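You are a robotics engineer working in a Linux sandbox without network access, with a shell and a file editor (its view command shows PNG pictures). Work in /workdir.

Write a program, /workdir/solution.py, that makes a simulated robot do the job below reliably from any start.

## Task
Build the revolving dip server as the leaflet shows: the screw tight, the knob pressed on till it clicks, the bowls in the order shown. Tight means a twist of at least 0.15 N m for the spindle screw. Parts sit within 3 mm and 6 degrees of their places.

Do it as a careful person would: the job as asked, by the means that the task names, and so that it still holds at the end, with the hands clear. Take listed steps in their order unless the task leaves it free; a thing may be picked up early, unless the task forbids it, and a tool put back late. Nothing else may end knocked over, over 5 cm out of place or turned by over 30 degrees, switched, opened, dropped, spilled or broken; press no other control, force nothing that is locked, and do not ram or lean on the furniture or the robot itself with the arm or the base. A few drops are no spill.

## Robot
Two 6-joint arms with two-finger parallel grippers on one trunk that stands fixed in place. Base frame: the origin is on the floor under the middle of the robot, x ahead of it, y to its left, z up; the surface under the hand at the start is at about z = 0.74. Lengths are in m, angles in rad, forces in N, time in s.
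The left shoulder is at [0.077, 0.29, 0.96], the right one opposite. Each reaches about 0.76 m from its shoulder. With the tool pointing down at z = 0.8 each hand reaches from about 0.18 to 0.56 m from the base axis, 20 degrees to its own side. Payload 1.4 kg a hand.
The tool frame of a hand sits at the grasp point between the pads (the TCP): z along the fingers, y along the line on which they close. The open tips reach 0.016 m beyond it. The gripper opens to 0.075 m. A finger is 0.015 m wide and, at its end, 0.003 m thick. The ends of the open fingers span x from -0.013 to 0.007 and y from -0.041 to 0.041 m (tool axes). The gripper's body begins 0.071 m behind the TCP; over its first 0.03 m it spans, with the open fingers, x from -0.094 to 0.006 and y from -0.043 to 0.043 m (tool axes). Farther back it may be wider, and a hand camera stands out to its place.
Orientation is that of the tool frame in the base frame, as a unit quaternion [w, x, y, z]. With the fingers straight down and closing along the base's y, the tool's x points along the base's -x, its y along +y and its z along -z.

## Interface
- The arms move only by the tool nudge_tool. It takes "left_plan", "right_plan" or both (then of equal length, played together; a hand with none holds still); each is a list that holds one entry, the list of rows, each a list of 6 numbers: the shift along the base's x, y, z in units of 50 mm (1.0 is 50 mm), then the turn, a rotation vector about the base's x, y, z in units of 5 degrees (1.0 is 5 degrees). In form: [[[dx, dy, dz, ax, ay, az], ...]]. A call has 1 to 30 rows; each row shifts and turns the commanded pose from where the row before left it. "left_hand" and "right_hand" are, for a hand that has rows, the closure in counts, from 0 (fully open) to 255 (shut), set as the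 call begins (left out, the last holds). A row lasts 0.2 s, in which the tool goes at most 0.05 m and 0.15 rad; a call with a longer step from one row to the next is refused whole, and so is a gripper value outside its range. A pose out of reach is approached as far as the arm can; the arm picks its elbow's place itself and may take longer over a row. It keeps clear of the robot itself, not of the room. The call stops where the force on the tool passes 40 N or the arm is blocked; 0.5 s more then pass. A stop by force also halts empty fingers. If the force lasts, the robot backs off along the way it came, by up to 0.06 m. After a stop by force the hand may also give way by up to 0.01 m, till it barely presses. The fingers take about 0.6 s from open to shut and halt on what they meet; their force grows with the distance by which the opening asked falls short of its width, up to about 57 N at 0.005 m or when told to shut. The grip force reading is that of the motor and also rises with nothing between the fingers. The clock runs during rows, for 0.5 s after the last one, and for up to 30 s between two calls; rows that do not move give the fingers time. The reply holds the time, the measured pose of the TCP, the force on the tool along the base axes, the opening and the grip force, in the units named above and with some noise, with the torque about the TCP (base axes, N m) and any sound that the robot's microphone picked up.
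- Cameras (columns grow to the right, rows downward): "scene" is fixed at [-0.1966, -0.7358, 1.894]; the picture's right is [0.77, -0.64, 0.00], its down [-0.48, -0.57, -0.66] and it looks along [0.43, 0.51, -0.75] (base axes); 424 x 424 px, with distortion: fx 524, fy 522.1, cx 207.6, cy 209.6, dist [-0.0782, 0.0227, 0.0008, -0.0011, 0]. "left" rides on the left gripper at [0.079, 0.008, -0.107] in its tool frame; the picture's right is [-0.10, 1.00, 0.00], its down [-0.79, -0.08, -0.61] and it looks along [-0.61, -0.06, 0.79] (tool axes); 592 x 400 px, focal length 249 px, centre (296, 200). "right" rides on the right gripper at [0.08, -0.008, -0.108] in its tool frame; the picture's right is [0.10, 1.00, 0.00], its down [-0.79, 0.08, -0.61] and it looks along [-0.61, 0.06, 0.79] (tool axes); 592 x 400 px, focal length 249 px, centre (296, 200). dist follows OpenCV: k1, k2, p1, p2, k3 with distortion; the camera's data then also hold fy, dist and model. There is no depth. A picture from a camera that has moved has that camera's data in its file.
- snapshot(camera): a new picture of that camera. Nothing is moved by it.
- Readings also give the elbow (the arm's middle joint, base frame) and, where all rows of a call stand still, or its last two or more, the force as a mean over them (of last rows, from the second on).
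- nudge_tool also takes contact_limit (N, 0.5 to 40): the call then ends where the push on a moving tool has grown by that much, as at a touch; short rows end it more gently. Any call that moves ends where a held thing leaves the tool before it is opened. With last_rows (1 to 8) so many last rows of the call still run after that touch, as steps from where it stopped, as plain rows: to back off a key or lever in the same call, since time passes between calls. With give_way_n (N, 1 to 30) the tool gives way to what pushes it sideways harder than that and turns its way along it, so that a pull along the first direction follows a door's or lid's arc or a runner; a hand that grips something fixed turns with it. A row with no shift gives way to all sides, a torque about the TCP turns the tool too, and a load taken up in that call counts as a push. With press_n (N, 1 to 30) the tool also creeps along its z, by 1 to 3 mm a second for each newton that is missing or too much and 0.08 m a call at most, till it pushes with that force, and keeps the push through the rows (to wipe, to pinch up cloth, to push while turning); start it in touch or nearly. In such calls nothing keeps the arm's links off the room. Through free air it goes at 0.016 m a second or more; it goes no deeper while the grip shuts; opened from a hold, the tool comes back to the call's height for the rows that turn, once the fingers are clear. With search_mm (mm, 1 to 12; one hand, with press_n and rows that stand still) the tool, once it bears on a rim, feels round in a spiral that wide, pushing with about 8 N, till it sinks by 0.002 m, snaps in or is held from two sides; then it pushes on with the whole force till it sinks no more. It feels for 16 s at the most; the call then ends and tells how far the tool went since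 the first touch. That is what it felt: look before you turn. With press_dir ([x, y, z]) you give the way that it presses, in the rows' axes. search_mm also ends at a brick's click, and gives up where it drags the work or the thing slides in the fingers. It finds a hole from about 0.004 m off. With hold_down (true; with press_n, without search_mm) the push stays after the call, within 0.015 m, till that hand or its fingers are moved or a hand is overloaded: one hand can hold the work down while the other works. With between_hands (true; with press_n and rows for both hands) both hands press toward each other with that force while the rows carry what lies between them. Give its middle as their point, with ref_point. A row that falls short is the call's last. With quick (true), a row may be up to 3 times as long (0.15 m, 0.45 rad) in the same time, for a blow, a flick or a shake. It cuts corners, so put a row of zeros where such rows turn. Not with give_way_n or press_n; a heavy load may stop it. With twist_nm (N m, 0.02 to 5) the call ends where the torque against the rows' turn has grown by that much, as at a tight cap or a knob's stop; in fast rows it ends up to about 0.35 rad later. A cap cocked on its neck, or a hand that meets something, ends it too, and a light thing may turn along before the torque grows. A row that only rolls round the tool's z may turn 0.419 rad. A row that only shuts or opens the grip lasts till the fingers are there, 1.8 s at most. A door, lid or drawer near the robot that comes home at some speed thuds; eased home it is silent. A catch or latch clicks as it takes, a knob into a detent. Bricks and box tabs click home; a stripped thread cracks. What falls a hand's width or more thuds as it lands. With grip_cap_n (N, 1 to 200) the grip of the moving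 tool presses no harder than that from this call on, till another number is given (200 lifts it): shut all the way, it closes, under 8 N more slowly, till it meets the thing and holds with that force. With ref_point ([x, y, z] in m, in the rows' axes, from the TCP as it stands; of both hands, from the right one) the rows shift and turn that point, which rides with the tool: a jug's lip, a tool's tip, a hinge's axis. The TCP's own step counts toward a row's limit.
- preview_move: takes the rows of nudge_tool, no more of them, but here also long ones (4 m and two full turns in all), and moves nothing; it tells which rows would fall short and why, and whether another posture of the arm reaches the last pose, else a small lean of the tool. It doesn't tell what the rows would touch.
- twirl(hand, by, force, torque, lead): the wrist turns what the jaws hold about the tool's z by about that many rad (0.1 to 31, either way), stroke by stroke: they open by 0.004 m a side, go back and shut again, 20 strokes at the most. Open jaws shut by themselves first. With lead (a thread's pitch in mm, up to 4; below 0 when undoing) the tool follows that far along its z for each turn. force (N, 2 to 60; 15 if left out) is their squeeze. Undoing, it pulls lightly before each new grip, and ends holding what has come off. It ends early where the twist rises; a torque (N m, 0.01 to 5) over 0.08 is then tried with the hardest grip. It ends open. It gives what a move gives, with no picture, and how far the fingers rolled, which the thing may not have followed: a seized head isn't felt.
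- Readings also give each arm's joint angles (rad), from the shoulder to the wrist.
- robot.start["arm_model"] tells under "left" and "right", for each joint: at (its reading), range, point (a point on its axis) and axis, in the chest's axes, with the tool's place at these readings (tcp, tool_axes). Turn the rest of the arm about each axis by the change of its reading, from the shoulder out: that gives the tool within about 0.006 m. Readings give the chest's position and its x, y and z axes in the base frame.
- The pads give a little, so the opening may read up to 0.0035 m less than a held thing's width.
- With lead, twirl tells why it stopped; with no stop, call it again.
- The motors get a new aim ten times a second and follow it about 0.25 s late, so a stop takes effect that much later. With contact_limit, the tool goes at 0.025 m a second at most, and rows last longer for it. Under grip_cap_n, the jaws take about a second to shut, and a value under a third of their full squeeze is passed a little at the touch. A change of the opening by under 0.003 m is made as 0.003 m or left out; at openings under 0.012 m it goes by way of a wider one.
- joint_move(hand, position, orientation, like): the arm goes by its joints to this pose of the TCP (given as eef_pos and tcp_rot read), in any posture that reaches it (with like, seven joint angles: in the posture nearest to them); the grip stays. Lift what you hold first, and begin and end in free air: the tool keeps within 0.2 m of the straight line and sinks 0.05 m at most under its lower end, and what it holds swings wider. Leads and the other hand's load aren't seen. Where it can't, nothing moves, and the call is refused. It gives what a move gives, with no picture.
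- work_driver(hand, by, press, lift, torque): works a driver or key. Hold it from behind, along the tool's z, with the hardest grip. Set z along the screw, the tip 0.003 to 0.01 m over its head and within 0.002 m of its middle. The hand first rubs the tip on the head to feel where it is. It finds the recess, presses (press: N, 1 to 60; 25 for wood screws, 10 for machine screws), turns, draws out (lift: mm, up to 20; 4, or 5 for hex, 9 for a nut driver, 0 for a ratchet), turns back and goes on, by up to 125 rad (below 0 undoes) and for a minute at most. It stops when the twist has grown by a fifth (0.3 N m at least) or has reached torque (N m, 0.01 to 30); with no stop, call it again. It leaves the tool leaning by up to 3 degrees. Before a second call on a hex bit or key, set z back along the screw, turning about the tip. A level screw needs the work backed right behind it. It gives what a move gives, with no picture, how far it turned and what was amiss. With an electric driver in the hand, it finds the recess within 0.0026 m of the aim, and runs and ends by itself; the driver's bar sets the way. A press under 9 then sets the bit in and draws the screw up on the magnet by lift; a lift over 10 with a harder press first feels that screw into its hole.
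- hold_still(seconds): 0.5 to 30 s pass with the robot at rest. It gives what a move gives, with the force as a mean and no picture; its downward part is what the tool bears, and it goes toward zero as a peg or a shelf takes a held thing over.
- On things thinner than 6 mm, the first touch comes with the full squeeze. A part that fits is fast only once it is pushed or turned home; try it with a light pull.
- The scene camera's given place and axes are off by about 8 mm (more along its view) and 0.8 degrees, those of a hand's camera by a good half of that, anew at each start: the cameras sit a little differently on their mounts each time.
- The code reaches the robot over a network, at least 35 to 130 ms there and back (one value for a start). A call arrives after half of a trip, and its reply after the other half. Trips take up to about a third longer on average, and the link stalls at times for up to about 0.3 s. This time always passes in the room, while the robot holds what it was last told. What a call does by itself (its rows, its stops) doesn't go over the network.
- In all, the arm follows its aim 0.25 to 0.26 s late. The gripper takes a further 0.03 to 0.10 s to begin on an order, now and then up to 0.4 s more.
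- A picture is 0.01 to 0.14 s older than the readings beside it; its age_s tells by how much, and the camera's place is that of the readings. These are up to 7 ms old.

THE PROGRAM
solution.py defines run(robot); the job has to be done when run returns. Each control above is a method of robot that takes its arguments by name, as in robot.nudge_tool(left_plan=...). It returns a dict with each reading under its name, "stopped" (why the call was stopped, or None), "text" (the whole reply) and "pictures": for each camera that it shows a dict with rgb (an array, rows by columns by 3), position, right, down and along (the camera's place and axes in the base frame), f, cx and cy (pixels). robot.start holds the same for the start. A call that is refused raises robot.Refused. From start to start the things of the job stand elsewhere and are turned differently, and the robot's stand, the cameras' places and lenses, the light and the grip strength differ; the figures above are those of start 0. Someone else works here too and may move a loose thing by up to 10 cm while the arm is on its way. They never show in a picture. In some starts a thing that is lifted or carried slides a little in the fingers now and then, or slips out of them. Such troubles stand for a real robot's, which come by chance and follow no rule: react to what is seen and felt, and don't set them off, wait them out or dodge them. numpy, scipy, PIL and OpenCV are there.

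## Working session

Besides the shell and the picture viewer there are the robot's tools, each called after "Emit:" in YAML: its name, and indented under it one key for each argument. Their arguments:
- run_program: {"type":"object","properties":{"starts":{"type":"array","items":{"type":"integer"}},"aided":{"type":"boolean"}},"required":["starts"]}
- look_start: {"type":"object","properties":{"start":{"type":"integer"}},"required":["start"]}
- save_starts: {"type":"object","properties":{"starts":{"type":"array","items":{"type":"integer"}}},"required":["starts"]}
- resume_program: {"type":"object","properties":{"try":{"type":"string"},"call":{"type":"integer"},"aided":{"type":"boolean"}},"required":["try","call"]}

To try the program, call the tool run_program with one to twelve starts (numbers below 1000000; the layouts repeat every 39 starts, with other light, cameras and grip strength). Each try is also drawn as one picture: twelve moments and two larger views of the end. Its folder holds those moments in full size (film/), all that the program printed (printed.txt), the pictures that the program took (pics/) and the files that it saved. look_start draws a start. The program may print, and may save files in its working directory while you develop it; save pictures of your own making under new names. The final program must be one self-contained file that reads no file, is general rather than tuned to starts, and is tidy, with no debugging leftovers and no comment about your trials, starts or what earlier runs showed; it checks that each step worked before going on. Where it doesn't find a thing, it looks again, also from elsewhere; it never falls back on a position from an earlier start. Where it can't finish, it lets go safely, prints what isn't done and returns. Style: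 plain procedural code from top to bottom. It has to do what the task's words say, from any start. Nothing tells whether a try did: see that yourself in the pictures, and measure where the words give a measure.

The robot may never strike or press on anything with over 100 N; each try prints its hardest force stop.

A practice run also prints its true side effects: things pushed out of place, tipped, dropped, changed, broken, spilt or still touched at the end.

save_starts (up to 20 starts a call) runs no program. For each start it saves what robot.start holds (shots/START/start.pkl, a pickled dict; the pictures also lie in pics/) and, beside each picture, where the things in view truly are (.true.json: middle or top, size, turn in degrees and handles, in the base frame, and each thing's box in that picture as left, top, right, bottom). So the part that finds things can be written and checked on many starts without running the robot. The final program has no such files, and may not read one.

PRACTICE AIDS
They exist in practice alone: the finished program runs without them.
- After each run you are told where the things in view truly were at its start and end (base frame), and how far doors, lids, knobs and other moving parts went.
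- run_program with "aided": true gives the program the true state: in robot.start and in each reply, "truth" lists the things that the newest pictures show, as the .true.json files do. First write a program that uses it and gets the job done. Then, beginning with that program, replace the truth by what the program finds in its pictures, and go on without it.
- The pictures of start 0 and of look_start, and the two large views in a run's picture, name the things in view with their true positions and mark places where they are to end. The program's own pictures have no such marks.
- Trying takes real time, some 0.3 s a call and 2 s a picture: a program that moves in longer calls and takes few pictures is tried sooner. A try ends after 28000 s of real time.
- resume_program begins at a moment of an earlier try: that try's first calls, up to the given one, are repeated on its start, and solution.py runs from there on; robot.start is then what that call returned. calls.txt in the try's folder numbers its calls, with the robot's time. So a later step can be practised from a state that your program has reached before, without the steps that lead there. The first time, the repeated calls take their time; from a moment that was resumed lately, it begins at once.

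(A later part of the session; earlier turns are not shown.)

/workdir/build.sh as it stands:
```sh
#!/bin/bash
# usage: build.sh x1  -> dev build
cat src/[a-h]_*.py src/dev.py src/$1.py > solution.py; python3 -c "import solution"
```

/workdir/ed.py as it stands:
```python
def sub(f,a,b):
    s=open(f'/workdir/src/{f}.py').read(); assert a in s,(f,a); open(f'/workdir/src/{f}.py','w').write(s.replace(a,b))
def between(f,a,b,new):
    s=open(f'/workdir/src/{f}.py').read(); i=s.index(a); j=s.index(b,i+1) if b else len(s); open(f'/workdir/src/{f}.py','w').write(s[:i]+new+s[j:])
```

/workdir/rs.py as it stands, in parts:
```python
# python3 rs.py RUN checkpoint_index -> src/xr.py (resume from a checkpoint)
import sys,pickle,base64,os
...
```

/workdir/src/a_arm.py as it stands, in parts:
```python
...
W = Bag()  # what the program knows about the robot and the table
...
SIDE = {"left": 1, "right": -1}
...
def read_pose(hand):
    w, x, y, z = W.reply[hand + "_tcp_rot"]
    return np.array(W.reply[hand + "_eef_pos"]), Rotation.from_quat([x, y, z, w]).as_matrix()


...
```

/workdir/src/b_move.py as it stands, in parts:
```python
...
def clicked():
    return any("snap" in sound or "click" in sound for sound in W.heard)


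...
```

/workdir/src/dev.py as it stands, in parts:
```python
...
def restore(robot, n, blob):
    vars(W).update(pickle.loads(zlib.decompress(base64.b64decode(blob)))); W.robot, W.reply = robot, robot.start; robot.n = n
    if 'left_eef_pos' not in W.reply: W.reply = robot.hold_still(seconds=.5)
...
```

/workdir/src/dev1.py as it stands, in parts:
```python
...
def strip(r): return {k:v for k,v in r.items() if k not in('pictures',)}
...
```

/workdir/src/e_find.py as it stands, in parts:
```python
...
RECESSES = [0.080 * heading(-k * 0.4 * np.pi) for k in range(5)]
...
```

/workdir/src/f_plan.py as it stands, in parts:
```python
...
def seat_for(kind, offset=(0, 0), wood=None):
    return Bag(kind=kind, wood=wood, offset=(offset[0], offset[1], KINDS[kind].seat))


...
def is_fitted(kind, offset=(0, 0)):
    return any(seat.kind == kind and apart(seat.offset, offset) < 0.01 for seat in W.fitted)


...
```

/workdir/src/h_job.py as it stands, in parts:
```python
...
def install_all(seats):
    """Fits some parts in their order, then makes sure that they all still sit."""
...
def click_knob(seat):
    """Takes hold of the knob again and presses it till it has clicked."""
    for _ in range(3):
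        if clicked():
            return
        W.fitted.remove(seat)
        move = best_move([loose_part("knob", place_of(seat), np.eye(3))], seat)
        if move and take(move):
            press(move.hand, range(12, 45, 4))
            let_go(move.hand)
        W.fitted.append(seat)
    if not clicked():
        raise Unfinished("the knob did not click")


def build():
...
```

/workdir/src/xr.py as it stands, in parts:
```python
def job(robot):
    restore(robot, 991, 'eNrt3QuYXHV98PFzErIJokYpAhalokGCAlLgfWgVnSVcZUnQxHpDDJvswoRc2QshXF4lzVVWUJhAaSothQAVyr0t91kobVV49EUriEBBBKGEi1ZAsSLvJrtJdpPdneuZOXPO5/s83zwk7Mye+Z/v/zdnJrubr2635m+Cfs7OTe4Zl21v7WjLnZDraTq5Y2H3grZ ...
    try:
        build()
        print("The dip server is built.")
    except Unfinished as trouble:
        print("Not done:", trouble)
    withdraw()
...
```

Emit:
resume_program:
  try: "034_start1010"
  call: 991
  aided: true

```text
start 1010: the program ran to its end; ended at 1594 s after 65 calls; force stops 0; side effects: none; picture: runs/035_start1010/film.png
truly, at the start (base frame, m): server base middle [0.595, -0.044, 0.772], turned 86.0 degrees; ball glide middle [0.431, 0.347, 0.759], turned -78.0 degrees; ball glide middle [0.424, 0.31, 0.759], turned -89.0 degrees; ball glide middle [0.442, 0.259, 0.759], turned 121.0 degrees; ball glide middle [0.426, 0.195, 0.759], turned -89.0 degrees; ball glide middle [0.443, 0.116, 0.759], turned -36.0 degrees; ball glide middle [0.482, 0.136, 0.759], turned -89.0 degrees; spindle bush middle [0.506, -0.467, 0.772], turned 168.0 degrees; server top middle [0.601, 0.261, 0.765], turned -89.0 degrees; stepped washer middle [0.405, -0.319, 0.759], turned -89.0 degrees; walnut dip bowl middle [0.571, -0.351, 0.764], turned -89.0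 degrees; cherry dip bowl middle [0.689, -0.469, 0.764], turned -175.0 degrees; purpleheart dip bowl middle [0.599, -0.259, 0.764], turned -174.0 degrees; oak dip bowl middle [0.588, -0.472, 0.764], turned 156.0 degrees; padauk dip bowl middle [0.656, -0.349, 0.764], turned -89.0 degrees; spindle screw middle [0.461, -0.272, 0.754], turned 131.0 degrees
truly, at the end (base frame, m): server base middle [0.443, -0.004, 0.772], turned 46.0 degrees; ball glide middle [0.424, 0.063, 0.764], turned -156.0 degrees; ball glide middle [0.376, 0.013, 0.764], turned -137.0 degrees; ball glide middle [0.491, 0.047, 0.764], turned 88.0 degrees; ball glide middle [0.511, -0.021, 0.764], turned -106.0 degrees; ball glide middle [0.463, -0.071, 0.764], turned 7.0 degrees; ball glide middle [0.395, -0.054, 0.764], turned -119.0 degrees; spindle bush middle [0.443, -0.004, 0.784], turned -174.0 degrees; server top middle [0.443, -0.003, 0.791], turned -137.0 degrees; stepped washer middle [0.444, -0.004, 0.81], turned -5.0 degrees; walnut dip bowl middle [0.571, -0.351, 0.764], turned -89.0 degrees; cherry dip bowl middle [0.389, 0.056, 0.796], turned -118.0 degrees; purpleheart dip bowl middle [0.371, -0.036, 0.796], turned -136.0 degrees; oak dip bowl middle [0.453, -0.082, 0.796], turned 167.0 degrees; padauk dip bowl middle [0.522, -0.018, 0.796], turned -61.0 degrees; spindle screw middle [0.443, -0.004, 0.809], turned 107.0 degrees
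Not done: the knob did not click
```

```bash
cd /workdir && cat runs/035_start1010/notes.txt | cut -c1-200 | head -60; cat src/b_move.py
```

```text
[994]    approach [3.9 0.5 2.2]
[996]    refind 0.78 88 [-0.4 -1.  -2.8] [ 0. 41.]
[996]    refind knob unseen
[997]    approach [-3.2  1.  -2.6]
[998]    approach [ 1.9 -0.6  1.9]
[999]    approach [ 0.2 -1.3  0.2]
[1003]    shut right [436.5  -7.2 825.6] F [1.8, 0.5, 3.1] w 0.0466 gf 52.8000
[1003]    grasp [-0.   0.1 -0.4]
[1004]    press 12 right [435.7  -7.5 822. ] F [0.6, -0.4, 12.3] w 0.0466 gf 53.2000
[1005]    press 16 right [434.9  -8.2 820.9] F [-0.5, -1.3, 15.1] w 0.0466 gf 53.1000
[1006]    press 20 right [434.2  -8.6 820.1] F [-1.1, -0.8, 19.5] w 0.0466 gf 52.8000
[1007]    press 24 right [433.   -9.9 817.2] F [-0.3, -1.0, 22.0] w 0.0466 gf 52.9000
[1008]    press 28 right [431.7 -10.9 814.3] F [-0.5, -0.3, 26.2] w 0.0466 gf 53.2000
[1009]    press 32 right [430.7 -11.4 810.4] F [1.1, 0.8, 28.6] w 0.0466 gf 53.1000
[1010] ! stopped in row 4 (right hand): the arm was blocked []
[1017]    approach [ -8.5   1.  -15.3]
[1018]    approach [-0.5 -1.6 -1.4]
[1020]    refind 0.82 92 [-0.  -0.8 -2.3] [ 0. 26.]
[1020]    refind knob unseen
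[1021]    approach [-0.5 -0.  -0.8]
[1025]    shut right [438.3  -5.6 827.3] F [0.5, -0.8, 2.0] w 0.0466 gf 53.2000
[1025]    grasp [2.3 0.2 0.3]
[1026]    press 12 right [437.2  -6.5 823.7] F [1.1, 1.2, 13.6] w 0.0466 gf 53.3000
[1027]    press 16 right [436.3  -6.3 822.4] F [0.3, 0.0, 15.9] w 0.0466 gf 52.2000
[1028]    press 20 right [435.5  -6.5 821.1] F [-0.7, -1.0, 19.9] w 0.0466 gf 52.4000
[1029]    press 24 right [433.9  -8.1 817.9] F [0.5, 0.4, 24.3] w 0.0464 gf 52.8000
[1030]    press 28 right [433.5  -9.2 815. ] F [0.8, 1.8, 27.0] w 0.0464 gf 52.5000
[1031] ! stopped in row 5 (right hand): the arm was blocked []
[1038]    approach [ 0.7  0.4 -0.1]
[1040]    refind 0.82 91 [-0.2 -1.  -2.3] [ 0. 45.]
[1040]    refind knob unseen
[1041]    approach [-0.9 -0.7  0.2]
[1045]    shut right [436.9  -6.7 826. ] F [1.5, 0.4, 2.7] w 0.0464 gf 53.0000
[1045]    grasp [ 0.5 -0.1 -0.6]
[1046]    press 12 right [436.2  -7.2 822.3] F [0.4, 0.4, 13.6] w 0.0464 gf 53.0000
[1047]    press 16 right [435.5  -7.1 820.9] F [-0.1, 0.0, 18.8] w 0.0464 gf 53.0000
[1048]    press 20 right [434.8  -8.2 819.8] F [0.1, -0.1, 20.3] w 0.0464 gf 52.7000
[1049]    press 24 right [433.   -9.8 817.3] F [0.9, -0.1, 23.8] w 0.0464 gf 52.5000
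[1050]    press 28 right [431.9 -10.  814.7] F [2.7, 1.7, 27.1] w 0.0464 gf 53.2000
[1051] ! stopped in row 5 (right hand): the arm was blocked []
[1056] real time 194.0533 mem 137 cpu 2


# ---------------------------------------------------------------- maps of the table

CELL = 0.0025
GRID_X, GRID_Y = np.arange(0.1, 0.85, CELL), np.arange(-0.65, 0.72, CELL)


def cell(grid, points):
    """Values of a map of the table under points."""
    i = np.clip(((points[..., 0] - GRID_X[0]) / CELL + 0.5).astype(int), 0, len(GRID_X) - 1)
    j = np.clip(((points[..., 1] - GRID_Y[0]) / CELL + 0.5).astype(int), 0, len(GRID_Y) - 1)
    return grid[i, j]


def distances(p):
    return np.hypot(GRID_X[:, None] - p[0], GRID_Y - p[1])


def near(p, radius):
    return (GRID_X[:, None] - p[0]) ** 2 + (GRID_Y - p[1]) ** 2 < radius ** 2


def disc(radius, inner=-1.0):
    s = np.arange(-int(radius), int(radius) + 1)
    r = np.hypot(s[:, None], s)
    mask = ((r <= radius) & (r > inner)).astype(np.float32)
    return mask / mask.sum()


def average(values, kernel):
    return cv2.filter2D(values.astype(np.float32), -1, kernel, borderType=cv2.BORDER_CONSTANT)


def spread(grid, distance):
    """Each cell takes the highest value within a distance or, below zero, the lowest."""
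    kernel = (disc(abs(distance) / CELL + 0.01) > 0).astype(np.uint8)
    return (cv2.dilate if distance > 0 else cv2.erode)(grid.astype(np.float32), kernel)


def grown(mask, distance):
    return spread(mask, distance) > 0


def elbow_room(mask):
    """How far each cell of a mask is from the mask's edge."""
    return cv2.distanceTransform(np.pad(mask, 1).astype(np.uint8), cv2.DIST_L2, 5)[1:-1, 1:-1] * CELL


def circle(radius, z, count=36, x=0.0, y=0.0):
    a = (np.arange(count) + 0.5) * 2 * np.pi / count
    return np.c_[x + radius * np.cos(a), y + radius * np.sin(a), np.full(count, z)]


# ---------------------------------------------------------------- the hand's shape, in tool axes

CAMERA = np.array([0.079, 0, -0.107])
FINGER_EDGES = [[(-4.8, 0, 15.8), (-17, 0, 3), (-55, 0, -39.5)], [(-4.8, 2.6, 15.8), (-17, 4, 3), (-55, 4, -39.5)],
                [(0, 0, 15.8), (5.8, 0, 15.8), (5.8, 0, -60)],
                [(0, 2.6, 15.8), (5.8, 2.6, 15.8), (5.6, 7.5, -10.7), (5.5, 21.5, -43.5), (6, 30, -62)]]
FINGER_POINTS = np.vstack([np.linspace(a, b, 2 + int(norm(np.subtract(a, b)) / 8))
                           for edge in FINGER_EDGES for a, b in zip(edge, edge[1:])]) / 1000
BODY_POINTS = np.vstack(
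    [[(x, y, -0.064) for x in np.linspace(-0.098, 0.012, 9) for y in np.linspace(-0.048, 0.048, 7)],
     [(x, y, z) for x in (-0.098, 0.014) for y in np.linspace(-0.05, 0.05, 7) for z in (-0.08, -0.1, -0.12)]]
    + [circle(r, z, 10, x) for r, z, x in ((0.012, -0.085, 0.079), (0.026, -0.1, 0.079), (0.026, -0.12, 0.085),
                                           (0.018, -0.105, 0.045), (0.055, -0.14, -0.044), (0.05, -0.18, -0.044))])


@lru_cache(64)
def hand_points(width):
    finger = FINGER_POINTS + [0, width / 2, 0]
    return np.vstack([finger, finger * [1, -1, 1], BODY_POINTS])


# ---------------------------------------------------------------- motion

RUN_UP = np.array([0.022, 0.04, 0.04, -0.08, -0.025, 0])  # each joint comes from the side that a descent keeps
LAG = np.array([3, 14, 5, -7, -5, 0]) / 1000
STIFFNESS = np.array([80, 80, 80, 10, 10, 10])


def send(hand, rows, width=None, **options):
    """One nudge_tool call; rows are shifts in m and turns in rad. False if it ended early."""
    arm = W.arm[hand]
    options[hand + "_plan"] = [[[float(v) for v in np.r_[r[:3] / 0.05, r[3:] / (5 * DEG)]] for r in rows]]
    if width is not None:
        options[hand + "_hand"] = int(round(255 * (1 - np.clip(width / 0.075, 0, 1))))
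    W.reply = W.robot.nudge_tool(**options)
    text = W.reply["text"]
    if W.reply["stopped"] or "out of reach" in text:
        arm.command = read_pose(hand)
    else:
        for r in rows:
            arm.command = arm.command[0] + r[:3], turn(r[3:]) @ arm.command[1]
    W.heard += [line for line in text.splitlines() if line.startswith("heard")]
    if arm.held and (opening(hand) < 0.4 * arm.held.gripped or "left the tool" in text):
        raise Slipped(f"the {arm.held.kind} slipped from the fingers")
    return not (W.reply["stopped"] or "robot's body" in text or "leant on" in text)


def still(count):
    return [np.zeros(6)] * count


def rows_to(start, goal, pace):
    shift, spin = goal[0] - start[0], turn_vector(goal[1] @ start[1].T)
    count = int(max(1, np.ceil(norm(shift) / pace), np.ceil(norm(spin) / 0.125)))
    return [np.r_[shift, spin] / count] * count


def drive(hand, joints, pace=0.04, **options):
    """Commands the arm through sets of joint angles; False if it was stopped."""
    last, rows = W.arm[hand].command, []
    for q in joints:
        goal = forward(hand, np.clip(q, JOINT_LOW - 0.04, JOINT_HIGH + 0.03))
        rows += rows_to(last, goal, pace)
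        last = goal
    return all(send(hand, rows[i:i + 30], **options) for i in range(0, len(rows), 30))


def follow(hand, poses, pace=0.04, **options):
    """Moves the tool through true poses; False if it was stopped."""
    return drive(hand, [motor_angles(hand, p, R) + W.arm[hand].lag for p, R in poses], pace, **options)


def sink(hand, depth, pace=0.004):
    """Lowers the tool straight down; False if it was stopped."""
    count = int(np.clip(np.ceil(abs(depth) / pace), 1, 30))
    return send(hand, [np.r_[0, 0, -depth / count, 0, 0, 0]] * count)


def lower(hand, depth):
    """Lowers the tool in short stages till it has gone a depth or is held up."""
    start, stages = tool_pose(hand)[0][2], int(max(1, np.ceil(depth / 0.012)))
    for k in range(1, stages + 1):
        if not sink(hand, depth / stages) or start - tool_pose(hand)[0][2] < k * depth / stages - 0.006:
            break


def pulled_in(hand, p, R):
    """The place nearest to p, toward the shoulder or else away from it, that the tool reaches."""
    for back in np.r_[np.arange(0, 0.15, 0.004), -np.arange(0, 0.1, 0.004)]:
        q = p - back * heading(bearing(hand, p))
        if slack(hand, q, R) > -0.02:
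            return q
    return p


def rise(hand, height):
    """Lifts the tool straight up till it has gained a height, as far as its reach allows."""
    (p, R), aim = tool_pose(hand), 0.0
    for _ in range(3):
        short = p[2] + height - tool_pose(hand)[0][2]
        if short < 0.004:
            break
        follow(hand, [(pulled_in(hand, p + (aim + s * (short + 0.005)) * UP, R), R) for s in (0.5, 1)], 0.009)
        aim += short + 0.005


def back_off(hand):
    """After a stop, brings all joints back into their range in one step and draws up, and away from the body."""
    last, (p, R) = W.arm[hand].command, forward(hand, np.clip(read_angles(hand), JOINT_LOW, JOINT_HIGH))
    away = np.r_[0.012 * ("robot's body" in W.reply["text"]), 0, 0.005, 0, 0, 0]
    send(hand, [np.r_[p + 0.015 * UP - last[0], turn_vector(R @ last[1].T)]] + still(1) + [away] * 4, quick=True)


def arc(hand, start, goal, floor):
    """Poses on a way round the shoulder from one pose to another, no lower than floor."""
    ends = []
    for p, R in (start, goal):
        yaw, tilt = angles_of(R)
        side = bearing(hand, p)
        ends.append(np.array([side, apart(p, shoulder(hand)), max(p[2], floor), wrap(yaw - side), tilt]))
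    change = ends[1] - ends[0]
    length = norm(change[:3] * [max(ends[0][1], ends[1][1]), 1, 1])
    poses = []
    for s in np.linspace(0, 1, int(max(length / 0.034, norm([change[0] + change[3], change[4]]) / 0.115)) + 2):
        side, r, z, veer, tilt = ends[0] + s * change
        R = attitude(side + veer, tilt)
        poses.append((pulled_in(hand, at_height(shoulder(hand) + r * heading(side), z), R), R))
    return poses


def travel(hand, p, R):
    """Takes the tool to a pose, no higher than it must go to clear all things; False if its way is barred."""
    arm, other = W.arm[hand], "left" if hand == "right" else "right"
    if not W.arm[other].parked:
        park(other)
    arm.parked = False
    points = hand_points(opening(hand))
    if arm.held:
        points = np.vstack([points, arm.held.p + arm.held.hull @ arm.held.R.T])
    heights = spread(relief(), 0.02) + 0.02
    for _ in range(2):
        start, floor = tool_pose(hand), 0.0
        way = arc(hand, start, (p, R), floor)
        for place, axes in (pose for a, b in zip(way, way[1:]) for pose in (a, ((a[0] + b[0]) / 2, a[1]), b)):
            body = place + points @ axes.T
            floor = max(floor, place[2] + (cell(heights, body) - body[:, 2]).max())
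        way = arc(hand, start, (p, R), floor)
        way = way[:1] * (1 + (floor > start[0][2] + 0.005)) + way[1:] + way[-1:] * int(floor > p[2] + 0.005)
        if follow(hand, way + [(pulled_in(hand, p, R), R)], 0.018 if arm.held else 0.04):
            return True
        back_off(hand)
    return False


def park(hand):
    W.arm["left"].parked = W.arm["right"].parked = True
    R = attitude(0.2 * SIDE[hand], 5 * DEG)
    if not any(travel(hand, np.array([x, 0.41 * SIDE[hand], 0.96]), R) for x in (0.28, 0.32)):
        raise Unfinished(f"the {hand} arm is blocked")
    W.arm[hand].parked = True


def approach(hand, p, R, within):
    """Comes to a pose from above, always the same way, and learns by how much the joints lag."""
    arm, q = W.arm[hand], motor_angles(hand, p, R)
    for gain in (0.9, 0.6, 0.6):
        if not drive(hand, [q + arm.lag - s * RUN_UP for s in (1, 1, 0.65, 0.3, 0, 0)]):
            return False
        lag = arm.lag + gain * (q - inverse(hand, *read_pose(hand))) * [1, 1, 1, 1, 1, 0]
        arm.lag = np.clip(lag, -0.07, 0.07)
        miss = tool_pose(hand)[0] - p
        note('   approach', (rz(bearing(hand, p)).T @ miss * 1e3).round(1))  #D
        if norm(miss * [1, 1, 0.35]) < within:
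            break
    return True


def clicked():
    return any("snap" in sound or "click" in sound for sound in W.heard)


def press(hand, forces):
    """Pushes straight down with rising force till a click is heard, then eases off."""
    rest, q = inverse(hand, *W.arm[hand].command), read_angles(hand)
    lever = np.array([forward(hand, q + dq)[0][2] - forward(hand, q)[0][2] for dq in 1e-4 * np.eye(6)]) / 1e-4
    for force in forces:
        if clicked() or not drive(hand, [rest - force * lever / STIFFNESS] * 2, 0.005):
            break
        st(hand, 'press %d' % force)  #D
    drive(hand, [rest] * 2, 0.01)
```

```bash
cd /workdir && python3 - <<'E'
from ed import *
sub('h_job','''    """Takes hold of the knob again and presses it till it has clicked."""
''','''    """Takes hold of the knob again and presses it till it has clicked."""
    if is_fitted('bowl', RECESSES[0]): return  #D
''')
E
./build.sh xr
```

```text
(no output)
```

Emit:
resume_program:
  try: "034_start1010"
  call: 991
  aided: true

```text
start 1010: the program ran to its end; ended at 1579 s after 52 calls; force stops 0; side effects: none; picture: runs/036_start1010/film.png
truly, at the start (base frame, m): server base middle [0.595, -0.044, 0.772], turned 86.0 degrees; ball glide middle [0.431, 0.347, 0.759], turned -78.0 degrees; ball glide middle [0.424, 0.31, 0.759], turned -89.0 degrees; ball glide middle [0.442, 0.259, 0.759], turned 121.0 degrees; ball glide middle [0.426, 0.195, 0.759], turned -89.0 degrees; ball glide middle [0.443, 0.116, 0.759], turned -36.0 degrees; ball glide middle [0.482, 0.136, 0.759], turned -89.0 degrees; spindle bush middle [0.506, -0.467, 0.772], turned 168.0 degrees; server top middle [0.601, 0.261, 0.765], turned -89.0 degrees; stepped washer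 middle [0.405, -0.319, 0.759], turned -89.0 degrees; walnut dip bowl middle [0.571, -0.351, 0.764], turned -89.0 degrees; cherry dip bowl middle [0.689, -0.469, 0.764], turned -175.0 degrees; purpleheart dip bowl middle [0.599, -0.259, 0.764], turned -174.0 degrees; oak dip bowl middle [0.588, -0.472, 0.764], turned 156.0 degrees; padauk dip bowl middle [0.656, -0.349, 0.764], turned -89.0 degrees; spindle screw middle [0.461, -0.272, 0.754], turned 131.0 degrees
truly, at the end (base frame, m): server base middle [0.443, -0.004, 0.772], turned 46.0 degrees; server top middle [0.443, -0.003, 0.791], turned -135.0 degrees; walnut dip bowl middle [0.479, 0.069, 0.796], turned 32.0 degrees; cherry dip bowl middle [0.386, 0.054, 0.796], turned -115.0 degrees; purpleheart dip bowl middle [0.372, -0.039, 0.796], turned -134.0 degrees; oak dip bowl middle [0.455, -0.082, 0.796], turned 169.0 degrees; padauk dip bowl middle [0.522, -0.014, 0.796], turned -59.0 degrees; dome knob middle [0.443, -0.003, 0.815], turned 11.0 degrees; blue tee hex key middle [0.484, -0.398, 0.797], turned -89.0 degrees; second server parts board middle [0.531, -0.347, 0.764], turned -89.0 degrees; first server parts board middle [0.563, 0.255, 0.744], turned -89.0 degrees; workshop drawing middle [0.39, 0.78, 0.88], its own corners [[0.478, 0.686, 0.88], [0.449, 0.894, 0.88], [0.302, 0.874, 0.88], [0.331, 0.666, 0.88]], 100% lying open
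The dip server is built.
```

```bash
cd /workdir && tail -5 runs/034_start1010/calls.txt | cut -c1-200; python3 - <<'E'
s=open('src/xr.py').read()
s=s.replace("restore(robot, 991,","restore(robot, 1052,")
s=s.replace("""        build()
""","""        W.loose = []
        W.fitted.append(seat_for("bowl", RECESSES[4], "walnut"))
        for hand in SIDE:
            W.arm[hand].command, W.arm[hand].parked = read_pose(hand), True
        install_all([s for s in W.fitted if s.kind == "bowl"])
""")
open('src/xr2.py','w').write(s)
E
./build.sh xr2
```

```text
1048 1579.1 s snapshot
1049 1582.8 s nudge_tool
1050 1583.5 s nudge_tool
1051 1583.6 s snapshot
1052 1588.3 s nudge_tool
```

Emit:
resume_program:
  try: "034_start1010"
  call: 1052
  aided: true

```text
start 1010: the program ran to its end; ended at 1880 s after 220 calls; force stops 0; side effects: none; picture: runs/037_start1010/film.png
truly, at the start (base frame, m): server base middle [0.595, -0.044, 0.772], turned 86.0 degrees; ball glide middle [0.431, 0.347, 0.759], turned -78.0 degrees; ball glide middle [0.424, 0.31, 0.759], turned -89.0 degrees; ball glide middle [0.442, 0.259, 0.759], turned 121.0 degrees; ball glide middle [0.426, 0.195, 0.759], turned -89.0 degrees; ball glide middle [0.443, 0.116, 0.759], turned -36.0 degrees; ball glide middle [0.482, 0.136, 0.759], turned -89.0 degrees; spindle bush middle [0.506, -0.467, 0.772], turned 168.0 degrees; server top middle [0.601, 0.261, 0.765], turned -89.0 degrees; stepped washer middle [0.405, -0.319, 0.759], turned -89.0 degrees; walnut dip bowl middle [0.571, -0.351, 0.764], turned -89.0 degrees; cherry dip bowl middle [0.689, -0.469, 0.764], turned -175.0 degrees; purpleheart dip bowl middle [0.599, -0.259, 0.764], turned -174.0 degrees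; oak dip bowl middle [0.588, -0.472, 0.764], turned 156.0 degrees; padauk dip bowl middle [0.656, -0.349, 0.764], turned -89.0 degrees; spindle screw middle [0.461, -0.272, 0.754], turned 131.0 degrees
truly, at the end (base frame, m): server base middle [0.443, -0.004, 0.772], turned 46.0 degrees; server top middle [0.443, -0.003, 0.791], turned -134.0 degrees; walnut dip bowl middle [0.478, 0.07, 0.799], turned 32.0 degrees; cherry dip bowl middle [0.386, 0.053, 0.796], turned -100.0 degrees; purpleheart dip bowl middle [0.373, -0.04, 0.796], turned -133.0 degrees; oak dip bowl middle [0.457, -0.081, 0.796], turned 170.0 degrees; padauk dip bowl middle [0.522, -0.013, 0.796], turned -57.0 degrees; dome knob middle [0.443, -0.003, 0.815], turned 12.0 degrees; blue tee hex key middle [0.484, -0.398, 0.797], turned -89.0 degrees; second server parts board middle [0.531, -0.347, 0.764], turned -89.0 degrees; first server parts board middle [0.563, 0.255, 0.744], turned -89.0 degrees
Not done: the bowls did not stay in their places
```

```bash
cd /workdir && grep -v "approach\|  server" runs/037_start1010/notes.txt | cut -c1-200 | head -90
```

```text
[1055]    sits 0.72 34 1.00 [ 0.3  0.5 -0.4] [-0.005  0.009 -0.001]
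[1055]    sits 0.78 38 0.86 [-0.3 -0.9 -1. ] [ 0.021  0.013 -0.001]
[1055]    sits 0.91 127 0.94 [ 0.3 -0.5 -0.6] [ 0.     0.005 -0.002]
[1055]    sits 0.97 146 1.00 [-0.7 -0.1 -1.9] [-0.019 -0.    -0.002]
[1055]    sits 0.83 110 1.00 [0.8 2.1 2.4] [0.131 0.009 0.004]
[1058]    sits 0.79 61 0.99 [0.3 1.5 3. ] [ 0.093  0.013 -0.001]
[1061]    sits 0.96 111 1.00 [-0.3  1.1  0.6] [ 0.068  0.013 -0.007]
[1061] EMPTY [('bowl', ([0.025, 0.076, 0.042]))]
[1061] ===== 0 bowl t=1604 mem 126 cpu 2
[1061] SEARCH bowl
[1119] wood walnut [ 0.1005  0.3064 -0.6539] [0.3822 0.0501 0.7806]
[1119] stock [('bowl', ([0.382, 0.05 , 0.781]), '')]
[1119] ===== 1 listed t=1680 mem 302 cpu 6
[1119] move bowl left 0.0 [0.382 0.05  0.781] [-45.   0. -30.   0.   0.] None
[1125]    refind 0.92 142 [0.4 2.8 0.8] [  0. -51.]
[1125]    refind bowl err [-4.4 -1.   0.4] tilt 0 0 z [0.781, 0.811]
[1129]    shut left [383.1  51.3 811.3] F [0.6, -1.7, 0.7] w 0.0504 gf 15.6000
[1129]    grasp [ 1.   0.9 -1.9]
[1133]    held 0.80 96 [-0.3  0.6  0.7] [0.012 0.009 0.   ]
[1133]    lifted bowl err [-5.1 -0.5  1.8] tilt 2 3 z [0.803, 0.835]
[1137]    held 0.69 82 [ 0.8 -0.5 -0.3] [-0.004 -0.008  0.   ]
[1142]    held 0.79 95 [-0.2  0.1 -0.3] [ 0.004 -0.    -0.002]
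[1142]    hover bowl err [-3.8 -1.5 -0. ] tilt 1 0 z [0.793, 0.824] believed [ 0.   1.1 12.4] true [-0.4  1.8 12.4]
[1144]    lowered left [384.1  52.9 810.9] F [0.8, -0.1, 3.4] w 0.0504 gf 16.0000
[1146]    held 0.75 89 [ 0.1 -0.  -0.3] [ 0.001  0.005 -0.   ]
[1146]    lowered bowl err [-3.8 -1.5 -0.4] tilt 1 0 z [0.781, 0.811] believed [ 1.   1.4 -1. ] true [ 1.1  2.  -0.6]
[1151]    sits 0.93 148 1.00 [ 0.1  1.4 -0.6] [0.003 0.023 0.007]
[1151]    released bowl err [-3.8 -1.5 -0.4] tilt 0 0 z [0.781, 0.811]
[1154]    sits 0.86 114 1.00 [0.6 2.3 2.6] [ 0.138  0.004 -0.003]
[1154]    sits 0.69 55 1.00 [ 0.6  0.5 -1. ] [0.    0.007 0.   ]
[1154]    sits 0.79 38 0.70 [-0.2 -0.2 -0.4] [ 0.022 -0.008 -0.001]
[1154]    sits 0.94 133 0.97 [ 0.8 -1.2 -0.1] [-0.004 -0.003  0.002]
[1154]    sits 0.98 145 1.00 [-0.4  0.6 -2.2] [-0.018  0.     0.001]
[1160]    sits 0.96 101 1.00 [-0.5  0.7  1.5] [ 0.067  0.003 -0.004]
[1160] EMPTY [('bowl', ([0.08 , 0.   , 0.042]))]
[1160] ===== 2 bowl t=1733 mem 302 cpu 8
[1160] SEARCH bowl
[1218] wood padauk [ 0.2355  0.3725 -1.4596] [ 0.5159 -0.0175  0.7822]
[1218] stock [('bowl', ([ 0.516, -0.018,  0.782]), '')]
[1218] ===== 3 listed t=1808 mem 305 cpu 13
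[1218] move bowl right 3.3 [ 0.516 -0.018  0.782] [30. 25. 30. 25.  0.] None
[1223]    refind 0.82 128 [ 0.7 -1.2 -2.6] [ 0. 29.]
[1223]    refind bowl err [-5.3 -3.8 -1.4] tilt 0 0 z [0.781, 0.811]
[1227]    shut right [510.8 -20.6 807.8] F [-0.2, -0.2, 1.3] w 0.0529 gf 15.7000
[1227]    grasp [-3.2 -1.3 -3.6]
[1231]    held 0.77 97 [1.9 0.1 1.6] [ 0.012 -0.078  0.005]
[1231]    lifted bowl err [-5.2 -4.1  1.3] tilt 4 3 z [0.801, 0.836]
[1235]    held 0.80 102 [ 0.5  0.4 -0.4] [-0.003 -0.006  0.002]
[1240]    held 0.79 101 [-0.5 -0.4  0.1] [-0.001  0.005  0.001]
[1240]    hover bowl err [-5.4 -3.7 -0.4] tilt 2 1 z [0.794, 0.826] believed [-3.3 -2.  13.2] true [-2.3 -0.3 13.6]
[1245]    held 0.79 99 [-0.1 -0.2 -0.1] [ 0.003 -0.002  0.001]
[1245]    hover bowl err [-5.6 -3.4 -0.8] tilt 2 1 z [0.794, 0.826] believed [-2.5 -0.8 13.1] true [-1.4  0.7 13.9]
[1250]    held 0.75 94 [ 0.2 -0.1  0. ] [-0.003  0.001  0.   ]
[1250]    hover bowl err [-5.4 -3.4 -0.7] tilt 2 2 z [0.793, 0.825] believed [-2.6  0.1 12.2] true [-1.3  1.8 12.9]
[1253]    held 0.79 100 [-0.3  0.6 -0.1] [-0.    -0.001  0.001]
[1253]    hover bowl err [-5.5 -3.1 -1. ] tilt 2 2 z [0.795, 0.827] believed [-1.6  0.1 13.6] true [-0.1  1.8 14.6]
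[1255]    lowered right [512.2 -19.4 805.8] F [-3.6, -2.1, 2.2] w 0.0527 gf 16.2000
[1257]    held 0.67 65 [-1.4  0.9  1. ] [ 0.009  0.034 -0.   ]
[1257]    lowered bowl err [-4.9 -3.7 -1.5] tilt 0 1 z [0.781, 0.811] believed [-0.8  0.5 -1.7] true [-0.   2.3 -0.2]
[1262]    sits 0.85 119 1.00 [ 0.5  0.9 -2. ] [-0.027  0.008 -0.003]
[1262]    released bowl err [-4.9 -3.7 -1.5] tilt 0 1 z [0.781, 0.811]
[1265]    sits 0.92 59 1.00 [ 0.4  0.5 -1.1] [-0.025  0.015 -0.002]
[1265]    sits 0.81 134 0.77 [-1.3 -0.6  0.8] [-0.006  0.022 -0.004]
[1265]    sits 0.95 106 1.00 [-0.   0.2 -0.3] [-0.006 -0.007 -0.003]
[1265]    sits 0.85 123 1.00 [-0.4  0.  -2.8] [-0.039 -0.005 -0.002]
[1265]    sits 0.87 92 1.00 [0.1 1.8 2.2] [ 0.103  0.006 -0.002]
[1268]    sits 0.90 70 1.00 [0.2 1.  2.8] [ 0.078  0.008 -0.002]
[1271] EMPTY [('bowl', ([0.025, 0.076, 0.042]))]
[1272] real time 265.3811 mem 305 cpu 16
```

```bash
cd /workdir && grep "  server" runs/037_start1010/notes.txt | cut -c1-200 | head -40; echo; grep -h "  server" runs/0[23][0-9]*/notes.txt | python3 -c "
import sys,re
for l in sys.stdin:
    m=re.match(r'\[(\d+)\] +server (\S+) (\d+) \[([^\]]*)\] \[([^\]]*)\]',l)
    d=[float(x) for x in m[4].split()]; r=[float(x) for x in m[5].split()]
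    if (abs(r[2])>0.3 or (d[0]**2+d[1]**2)**.5>20) and float(m[2])>.5: print(l.strip())
" | head -40
```

```text
[1055]    server 0.70 309 [ 0.  -0.6  0.1] [ 0.002 -0.004 -0.008]
[1055]    server 0.67 293 [-0.1  0.1  0. ] [ 0.003 -0.002  0.001]
[1055]    server 0.61 240 [-0.2 -0.   0. ] [ 0.003 -0.002 -0.002]
[1055]    server 0.64 239 [-0.2  0.9  0.1] [0.02  0.009 0.   ]
[1055]    server 0.72 282 [ 0.1 -0.8 -0.3] [0.    0.002 0.004]
[1055]    server 0.66 315 [ 0.3 -0.1 -0. ] [ 0.003 -0.002 -0.003]
[1058]    server 0.69 313 [-0.1  3.2  0. ] [-0.002  0.008  0.004]
[1061]    server 0.68 305 [-1.6 -3.5  0.1] [ 0.019 -0.003 -0.008]
[1064]    server 0.65 280 [2.6 2.3 0.4] [ 0.003 -0.     0.01 ]
[1064]    server 0.58 229 [-0.5  0.5  0.3] [ 0.019 -0.002  1.255]
[1137]    server 0.78 131 [-0.1 -1.2 -0.3] [ 0.006  0.003 -0.004]
[1142]    server 0.69 95 [ 0.2 -0.1 -0.4] [0.009 0.    0.01 ]
[1146]    server 0.71 102 [ 0.5 -0.2  0.2] [ 0.01  -0.011  0.003]
[1151]    server 0.65 113 [-0.5  0.4  1.3] [ 0.008 -0.012 -0.007]
[1154]    server 0.67 276 [-2.  -2.6 -0.3] [-0.005  0.007 -0.016]
[1154]    server 0.66 293 [ 0.6 -0.1  0.5] [-0.005 -0.004 -0.002]
[1154]    server 0.62 276 [-0.5  0.2 -0.1] [0.    0.005 0.001]
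[1154]    server 0.61 247 [-0.1  0.3 -0.6] [ 0.005  0.001 -0.004]
[1154]    server 0.68 264 [-0.1  0.8  0.2] [0.023 0.011 0.007]
[1154]    server 0.61 297 [ 0.1 -1.1 -0.1] [ 0.     0.006 -0.003]
[1157]    server 0.39 172 [ 2.   4.4 -2.6] [ 0.015 -0.028 -0.006]
[1157]    server 0.47 214 [ 1.5  4.6 -1.8] [0.02  0.002 0.01 ]
[1160]    server 0.66 286 [-1.2  0.1  0.3] [0.005 0.005 0.   ]
[1163]    server 0.54 241 [3.2 3.1 0.2] [0.005 0.009 0.007]
[1163]    server 0.60 287 [ 0.2 -0.   0.8] [ 0.001  0.01  -1.26 ]
[1235]    server 0.67 156 [-1.  -1.8 -0.7] [ 0.022 -0.002  0.008]
[1240]    server 0.58 148 [ 0.4 -0.5 -0.8] [ 0.022 -0.012  0.002]
[1245]    server 0.61 153 [ 0.   0.2 -0.8] [ 0.026 -0.01   0.001]
[1250]    server 0.60 148 [ 0.2  0.1 -0.9] [ 0.026 -0.012 -0.001]
[1253]    server 0.62 149 [ 0.   0.4 -0.8] [ 0.026 -0.013  0.001]
[1257]    server 0.59 139 [-0.  -0.5 -0.5] [ 0.03  -0.008  0.023]
[1262]    server 0.58 149 [0.  0.1 0.8] [ 0.025 -0.007 -0.001]
[1265]    server 0.62 297 [-0.7  0.3 -0.7] [ 0.019 -0.    -0.002]
[1265]    server 0.68 274 [ 0.2  0.  -0.8] [ 0.014 -0.002  0.003]
[1265]    server 0.55 240 [ 0.  -0.3 -0.5] [ 0.013 -0.002  0.002]
[1265]    server 0.57 242 [-0.2  1.8 -1.3] [ 0.036  0.004 -0.004]
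[1265]    server 0.64 291 [-0.3 -2.3 -0.9] [0.005 0.003 0.001]
[1265]    server 0.58 297 [ 0.4  1.6 -1.4] [ 0.025 -0.     0.001]
[1268]    server 0.78 350 [-0.9 -1.1 -1.3] [ 0.001 -0.     0.002]
[1271]    server 0.49 209 [ 3.  -2.5 -2. ] [ 0.019 -0.009  0.014]

[104]    server 0.85 243 [ 0.3 -0.4  0.2] [-0.     0.004  0.307] [0.1 0.1 0.2]
[106]    server 0.87 247 [ 3.6 -1.  -0.7] [ 0.003 -0.001 -0.323] [0.1 0.1 0.2]
[123]    server 0.89 246 [ 1.4 -0.7  0.5] [0.002 0.004 0.31 ] [0.1 0.1 0.2]
[123]    server 0.93 273 [ 3.2 -3.  -1.5] [ 0.002  0.001 -0.497] [0.1 0.1 0.2]
[121]    server 0.96 278 [0.  0.  0.3] [-0.001  0.004  0.377] [0.1 0.1 0.2]
[307]    server 0.84 245 [4.3 1.7 0.4] [ 0.001 -0.    -0.484] [0.1 0.1 0.2]
[122]    server 0.94 261 [1.1 0.2 0.2] [ 0.    -0.001  0.435] [0.1 0.1 0.2]
[122]    server 0.82 236 [1.8 0.1 0.4] [-0.003  0.005 -0.54 ] [0.1 0.1 0.2]
[113]    server 0.98 188 [-57.6 -33.5  -0.5] [-0.002  0.001 -0.05 ] [0.1 0.1 0.2]
[122]    server 0.87 240 [ 2.9 -0.3 -0. ] [-0.002  0.003 -0.578] [0.1 0.1 0.2]
[123]    server 0.93 263 [ 5.9 -0.3  0.5] [-0.001  0.002 -0.407] [0.1 0.1 0.2]
[126]    server 0.89 238 [ 0.  -0.   0.2] [0.    0.003 0.35 ] [0.1 0.1 0.2]
[441]    server 0.61 178 [0.  0.1 0.1] [-0.006  0.011  1.056] [0.1 0.1 0.2]
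[1051]    server 0.69 201 [ 0.   0.1 -0.2] [-0.002  0.006  1.052] [0.1 0.1 0.2]
[122]    server 0.96 279 [-0.1  0.1  0. ] [-0.    0.   -0.55] [0.1 0.1 0.2]
[122]    server 0.88 235 [1.5 0.2 0.2] [0.001 0.004 0.36 ] [0.1 0.1 0.2]
[123]    server 0.80 235 [0.2 0.4 0.6] [0.002 0.003 0.49 ]
[122]    server 0.88 237 [38.3 -9.4 -1.4] [ 0.002  0.002 -0.688]
[1064]    server 0.58 229 [-0.5  0.5  0.3] [ 0.019 -0.002  1.255]
[1163]    server 0.60 287 [ 0.2 -0.   0.8] [ 0.001  0.01  -1.26 ]
```

```bash
cd /workdir && cat src/c_see.py; cat off.py
```

```text
# ---------------------------------------------------------------- pictures and outlines

FINGER = np.array([[-55.1, 2.6, -39.5], [-17.1, 0.1, 3.0], [-4.8, 0, 15.9], [5.8, 0, 15.7], [5.8, 2.6, 15.7],
                   [5.6, 7.5, -10.7], [5.5, 21.5, -43.5]]) / 1000
FINGER_ROOT = np.array([[6, 30, -62], [6, 0, -66], [-75, 0, -66]]) / 1000


def place_camera(view, model):
    """True pose of the camera in a view."""
    p, R = corrected(view.hand, view.q, *view.tool, model)
    return p + R @ (view.mount[0] + model[10:13]), R @ turn(model[13:16]) @ view.mount[1]


def look(hand):
    """Takes a picture with a hand's camera."""
    send(hand, still(1))
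    picture = W.robot.snapshot(camera=hand)["pictures"][hand]
    p, R = read_pose(hand)
    axes = np.array([picture["right"], picture["down"], picture["along"]]).T
    view = Bag(hand=hand, q=read_angles(hand), tool=(p, R), width=opening(hand), rgb=picture["rgb"], f=picture["f"],
               mount=(R.T @ (picture["position"] - p), R.T @ axes),
               centre=np.array([picture["cx"] - 0.5, picture["cy"] - 0.5]))
    develop(view)
    return view


def develop(view):
    """Adds to a view its true camera pose, smoothed pictures and the mask of the hand's own parts."""
    model = W.arm[view.hand].model
    view.eye = place_camera(view, model)
    view.grip = corrected(view.hand, view.q, *view.tool, model)
    view.image = cv2.GaussianBlur(view.rgb.astype(np.float32) / 255, (0, 0), 0.6)
    view.soft = cv2.GaussianBlur(np.sqrt(view.image), (0, 0), 1.0)
    view.hidden = np.zeros(view.rgb.shape[:2], np.uint8)
    view.hidden[275:] = 1
    for side in (-1, 1):
        points = (np.vstack([FINGER, FINGER_ROOT]) + [0, view.width / 2, 0]) * [1, side, 1]
        uv = project(view, view.grip[0] + points @ view.grip[1].T)
        for part in (uv[[0, 1, 2, 3, 4, 5, 8, 9]], uv[[0, 5, 6, 7, 8, 9]]):
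            cv2.fillConvexPoly(view.hidden, cv2.convexHull(np.round(part).astype(np.int32)), 1)
    view.hidden = cv2.dilate(view.hidden, np.ones((7, 7), np.uint8))


def project(view, points, eye=None):
    p, R = view.eye if eye is None else eye
    d = (points - p) @ R
    return view.centre + view.f * d[..., :2] / np.maximum(d[..., 2:], 1e-3)


def on_plane(view, uv, z):
    """Where the rays of pixels meet a level plane."""
    xy = (np.asarray(uv, float) - view.centre) / view.f
    ray = np.concatenate([xy, np.ones_like(xy[..., :1])], -1) @ view.eye[1].T
    return view.eye[0] + ray * (z - view.eye[0][2]) / np.minimum(ray[..., 2:], -1e-3)


def sample(image, uv, method=cv2.INTER_LINEAR):
    grid = np.clip(uv, -9, 999).astype(np.float32).reshape(-1, uv.shape[-2], 2)
    out = cv2.remap(image, grid, None, method, borderMode=cv2.BORDER_REPLICATE)
    return out.reshape(uv.shape[:-1] + image.shape[2:])


def visible(view, uv):
    height, width = view.hidden.shape
    inside = (uv[..., 0] > 2) & (uv[..., 0] < width - 3) & (uv[..., 1] > 2) & (uv[..., 1] < height - 3)
    return inside & (sample(view.hidden, uv, cv2.INTER_NEAREST) == 0)


def find_edges(image, uv, normal, polarity, reach):
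    """Offset along each normal, in pixels, of the best edge nearby, and its strength."""
    s = np.arange(-reach - 1, reach + 1.01, 0.5)
    line = sample(image, uv[:, None] + s[:, None] * normal[:, None], cv2.INTER_CUBIC)
    step = (line[:, 2:] - line[:, :-2]) / np.sqrt(4 * abs(line.mean(1, keepdims=True)) + 0.01)
    strength = np.linalg.norm(step, axis=2) * (step.sum(2) * polarity[:, None] >= 0)
    s, row = s[1:-1], np.arange(len(uv))
    k = np.argmax((strength * np.exp(-0.5 * (s / reach) ** 2))[:, 1:-1], 1) + 1
    a, b, c = strength[row, k - 1], strength[row, k], strength[row, k + 1]
    return s[k] + 0.5 * np.clip(0.5 * (a - c) / np.minimum(a - 2 * b + c, -1e-9), -1, 1), b


def silhouette(view, profile, pose):
    """Corners of the outline of a convex turned body, given as circles: radius, height and maybe x and y."""
    points = pose[0] + np.vstack([circle(r, z, 48, *centre) for r, z, *centre in profile]) @ pose[1].T
    return points[cv2.convexHull(project(view, points).astype(np.float32), returnPoints=False)[:, 0]]


def covered(uv, corners):
    """Which pixels lie inside a convex outline, or within a pixel of it."""
    along = np.roll(corners, -1, 0) - corners
    normal = np.c_[along[:, 1], -along[:, 0]] / np.maximum(np.linalg.norm(along, axis=1), 1e-9)[:, None]
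    return (np.einsum("ijk,jk->ij", uv[:, None] - corners, normal) < 1).all(1)


def outline(view, shape, pose):
    """Points on the edges that a part shows at a pose, their normals in the picture, and their polarity.

    A shape has bodies (convex profiles, the foremost first) and rings (x, y, radius, z, polarity, rear):
    circles on faces that look along its axis, which the bodies hide if rear is set. It may be sunk by some depth.
    """
    corners = [silhouette(view, profile, pose) for profile in shape.bodies]
    hulls = [project(view, c) for c in corners]
    points, tangents, signs = [np.zeros((0, 3))], [np.zeros((0, 3))], [np.zeros(0)]
    for i, (c, hull) in enumerate(zip(corners, hulls)):
        length = np.r_[0, np.cumsum(np.linalg.norm(np.roll(hull, -1, 0) - hull, axis=1))]
        s = np.linspace(0, length[-1], int(np.clip(length[-1] / 2.5, 16, 130)), endpoint=False)
        k = np.searchsorted(length, s, "right") - 1
        along = (np.roll(c, -1, 0) - c)[k]
        p = c[k] + along * ((s - length[k]) / (length[k + 1] - length[k]))[:, None]
        keep = np.ones(len(p), bool)
        for other in hulls[:i] + hulls[i + 1:]:
            keep &= ~covered(project(view, p), other)
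        points.append(p[keep]), tangents.append(along[keep]), signs.append(np.full(keep.sum(), shape.polarity))
    for x, y, radius, z, polarity, rear in shape.rings:
        facing = 1 if z > 0 else -1
        if facing * ((view.eye[0] - pose[0]) @ pose[1][:, 2] - z) < 0.015:
            continue
        p = pose[0] + circle(radius, z, int(np.clip(radius * 2400, 14, 120)), x, y) @ pose[1].T
        keep = np.ones(len(p), bool)
        for hull in hulls if rear else []:
            keep &= ~covered(project(view, p), hull)
        along = facing * (np.roll(p, 1, 0) - np.roll(p, -1, 0))
        points.append(p[keep]), tangents.append(along[keep]), signs.append(np.full(keep.sum(), polarity))
    points, tangents = np.vstack(points), np.vstack(tangents)
    uv = project(view, points)
    t = project(view, points + 0.01 * tangents) - uv
    normal = np.c_[t[:, 1], -t[:, 0]] / np.maximum(np.linalg.norm(t, axis=1), 1e-9)[:, None]
    keep = visible(view, uv) if len(uv) else np.zeros(0, bool)
    keep &= (points - pose[0]) @ pose[1][:, 2] > getattr(shape, "sunk", -1)
    return points[keep], normal[keep], np.concatenate(signs)[keep]


def edge_jacobian(view, points, normal, pivot):
    """Pixels along the normals for each m of shift and each rad of turn about the pivot."""
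    d = (points - view.eye[0]) @ view.eye[1]
    pull = np.c_[normal, -(normal * d[:, :2]).sum(1) / d[:, 2]] * view.f / d[:, 2:] @ view.eye[1].T
    return np.c_[pull, np.cross(points - pivot, pull)]


def fit(view, shape, pose, doubt, reaches=(4, 3, 2, 2, 1.5)):
    """Moves a part's outline onto the picture's edges. Doubt: how far the given pose may be off, by axis."""
    p, R = pose
    prior = 1 / np.asarray(doubt, float) ** 2
    for reach in reaches:
        points, normal, polarity = outline(view, shape, (p, R))
        if len(points) < 10:
            return Bag(p=pose[0], R=pose[1], score=0.0, count=0)
        offset, strength = find_edges(view.image, project(view, points), normal, polarity, reach)
        J = edge_jacobian(view, points, normal, p)
        moved, step = np.r_[p - pose[0], turn_vector(R @ pose[1].T)], np.zeros(6)
        for scale in (reach, reach / 2, reach / 4, reach / 5):
            weight = np.clip(strength / 0.04, 0, 1) / (1 + ((offset - J @ step) / scale) ** 2) / (0.4 * reach) ** 2
            step = np.linalg.solve((J.T * weight) @ J + np.diag(prior), (J.T * weight) @ offset - prior * moved)
        p, R = p + step[:3], turn(step[3:]) @ R
    agree = (abs(offset - J @ step) < 0.7) & (strength > 0.015)
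    return Bag(p=p, R=R, score=float(agree.mean()), count=int(agree.sum()))


def edge_match(view, shape, pose, shifts):
    """For each shift of a part, how well its outline lies on edges of the picture."""
    points, normal, polarity = outline(view, shape, pose)
    if len(points) < 10:
        return np.zeros(len(shifts))
    uv = project(view, points + shifts[:, None])
    step = sample(view.soft, uv + normal) - sample(view.soft, uv - normal)
    strength = np.linalg.norm(step, axis=2) * (step.sum(2) * polarity >= 0)
    return (np.sqrt(np.minimum(strength, 0.15)) * visible(view, uv)).mean(1)


def lattice(span, pitch, heights=(0.0,)):
    s = np.arange(-span, span + pitch / 2, pitch)
    return np.stack(np.meshgrid(s, s, heights), -1).reshape(-1, 3)


def plan_view(view, xs, ys, z):
    """The picture laid out on a level grid, and where on it the camera sees."""
    grid = np.stack(np.broadcast_arrays(xs[:, None], ys[None, :], z), -1)
    uv = project(view, grid)
    steep = np.linalg.norm(grid - view.eye[0], axis=2) < 2.3 * (view.eye[0][2] - z)
    return sample(view.rgb, uv).astype(np.float32) + 4, visible(view, uv) & steep
import glob,pickle,os,sys,zlib
for _f in sorted(glob.glob('/workdir/src/[a-h]_*.py'))+['/workdir/src/dev.py']: exec(compile(open(_f).read(),_f,'exec'))
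from mont import mont
list_parts=_list_parts; save=lambda:None
np.set_printoptions(precision=4,suppress=True,linewidth=190)
def load(run):
    run=glob.glob(f'/workdir/runs/{run}')[0]
    D=pickle.load(open(run+'/log.pkl','rb')); D['run']=run
    files=[f for f in sorted(glob.glob(run+'/pics/*.png'),key=lambda f:int(os.path.basename(f).split('_')[0])) if not os.path.basename(f).startswith('000')]
    files=files[len(files)-len(D['views']):]
    for d,f in zip(D['views'],files): d['file']=f
    D['by']={d['n']:d for d in D['views']}; D['models']={h:np.r_[m,np.zeros(21-len(m))] for h,m in D['models'].items()}
    W.arm={h:Bag(model=D['models'][h],mount=D['mounts'][h][0],mount_weight=D['mounts'][h][1],held=None,tint=D.get('tints',{}).get(h)) for h in SIDE}
    W.robot=Bag(n=0,truth=D['truth0']); W.fitted=[]; W.loose=[]
    return D
def state(D,i):
    vars(W).update(pickle.loads(zlib.decompress(D['check'][i][2])))
def getview(D,d,model=None):
    if isinstance(d,int):
        d=D['by'][max(n for n in D['by'] if n<=d)]
        c=[i for i,c in enumerate(D['check']) if c[0]<=d['n']]
        if c: state(D,c[-1])
        W.base,W.base_yaw,W.fitted=d['base'],d['yaw'],d['fitted']; W.arm[d['hand']].held=d['held'] and Bag(**vars(d['held'])); W.robot.truth=d['truth']
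    v=Bag(**d); v.rgb=cv2.imread(d['file'])[...,::-1].copy()
    W.arm[v.hand].model=D['models'][v.hand] if model is None else model
    develop(v); return v
def draw(v,items,s=2,box=None,col=(0,255,0)):
    im=np.ascontiguousarray(v.rgb[...,::-1]); x0=y0=0
    if box is not None:
        x0,y0=max(0,int(box[0])),max(0,int(box[1])); im=im[y0:int(box[3]),x0:int(box[2])]
    im=cv2.resize(im,None,fx=s,fy=s,interpolation=cv2.INTER_CUBIC)
    for shape,pose in items:
        P=outline(v,shape,pose)[0]
        for u in project(v,P): cv2.circle(im,tuple(np.round((u-[x0,y0]+.5)*s-.5).astype(int).tolist()),0 if s<3 else 1,col,-1)
    return im
def world(D):
    th={}
    for d in [dict(truth=D['truth0'])]+D['views']:
        for t in d['truth'] or []: th[(t['name'],tuple(np.round(t['centre'],2)))]=t
    return list(th.values())
def flush():
    print('\n'.join(NOTES)); NOTES.clear()
```

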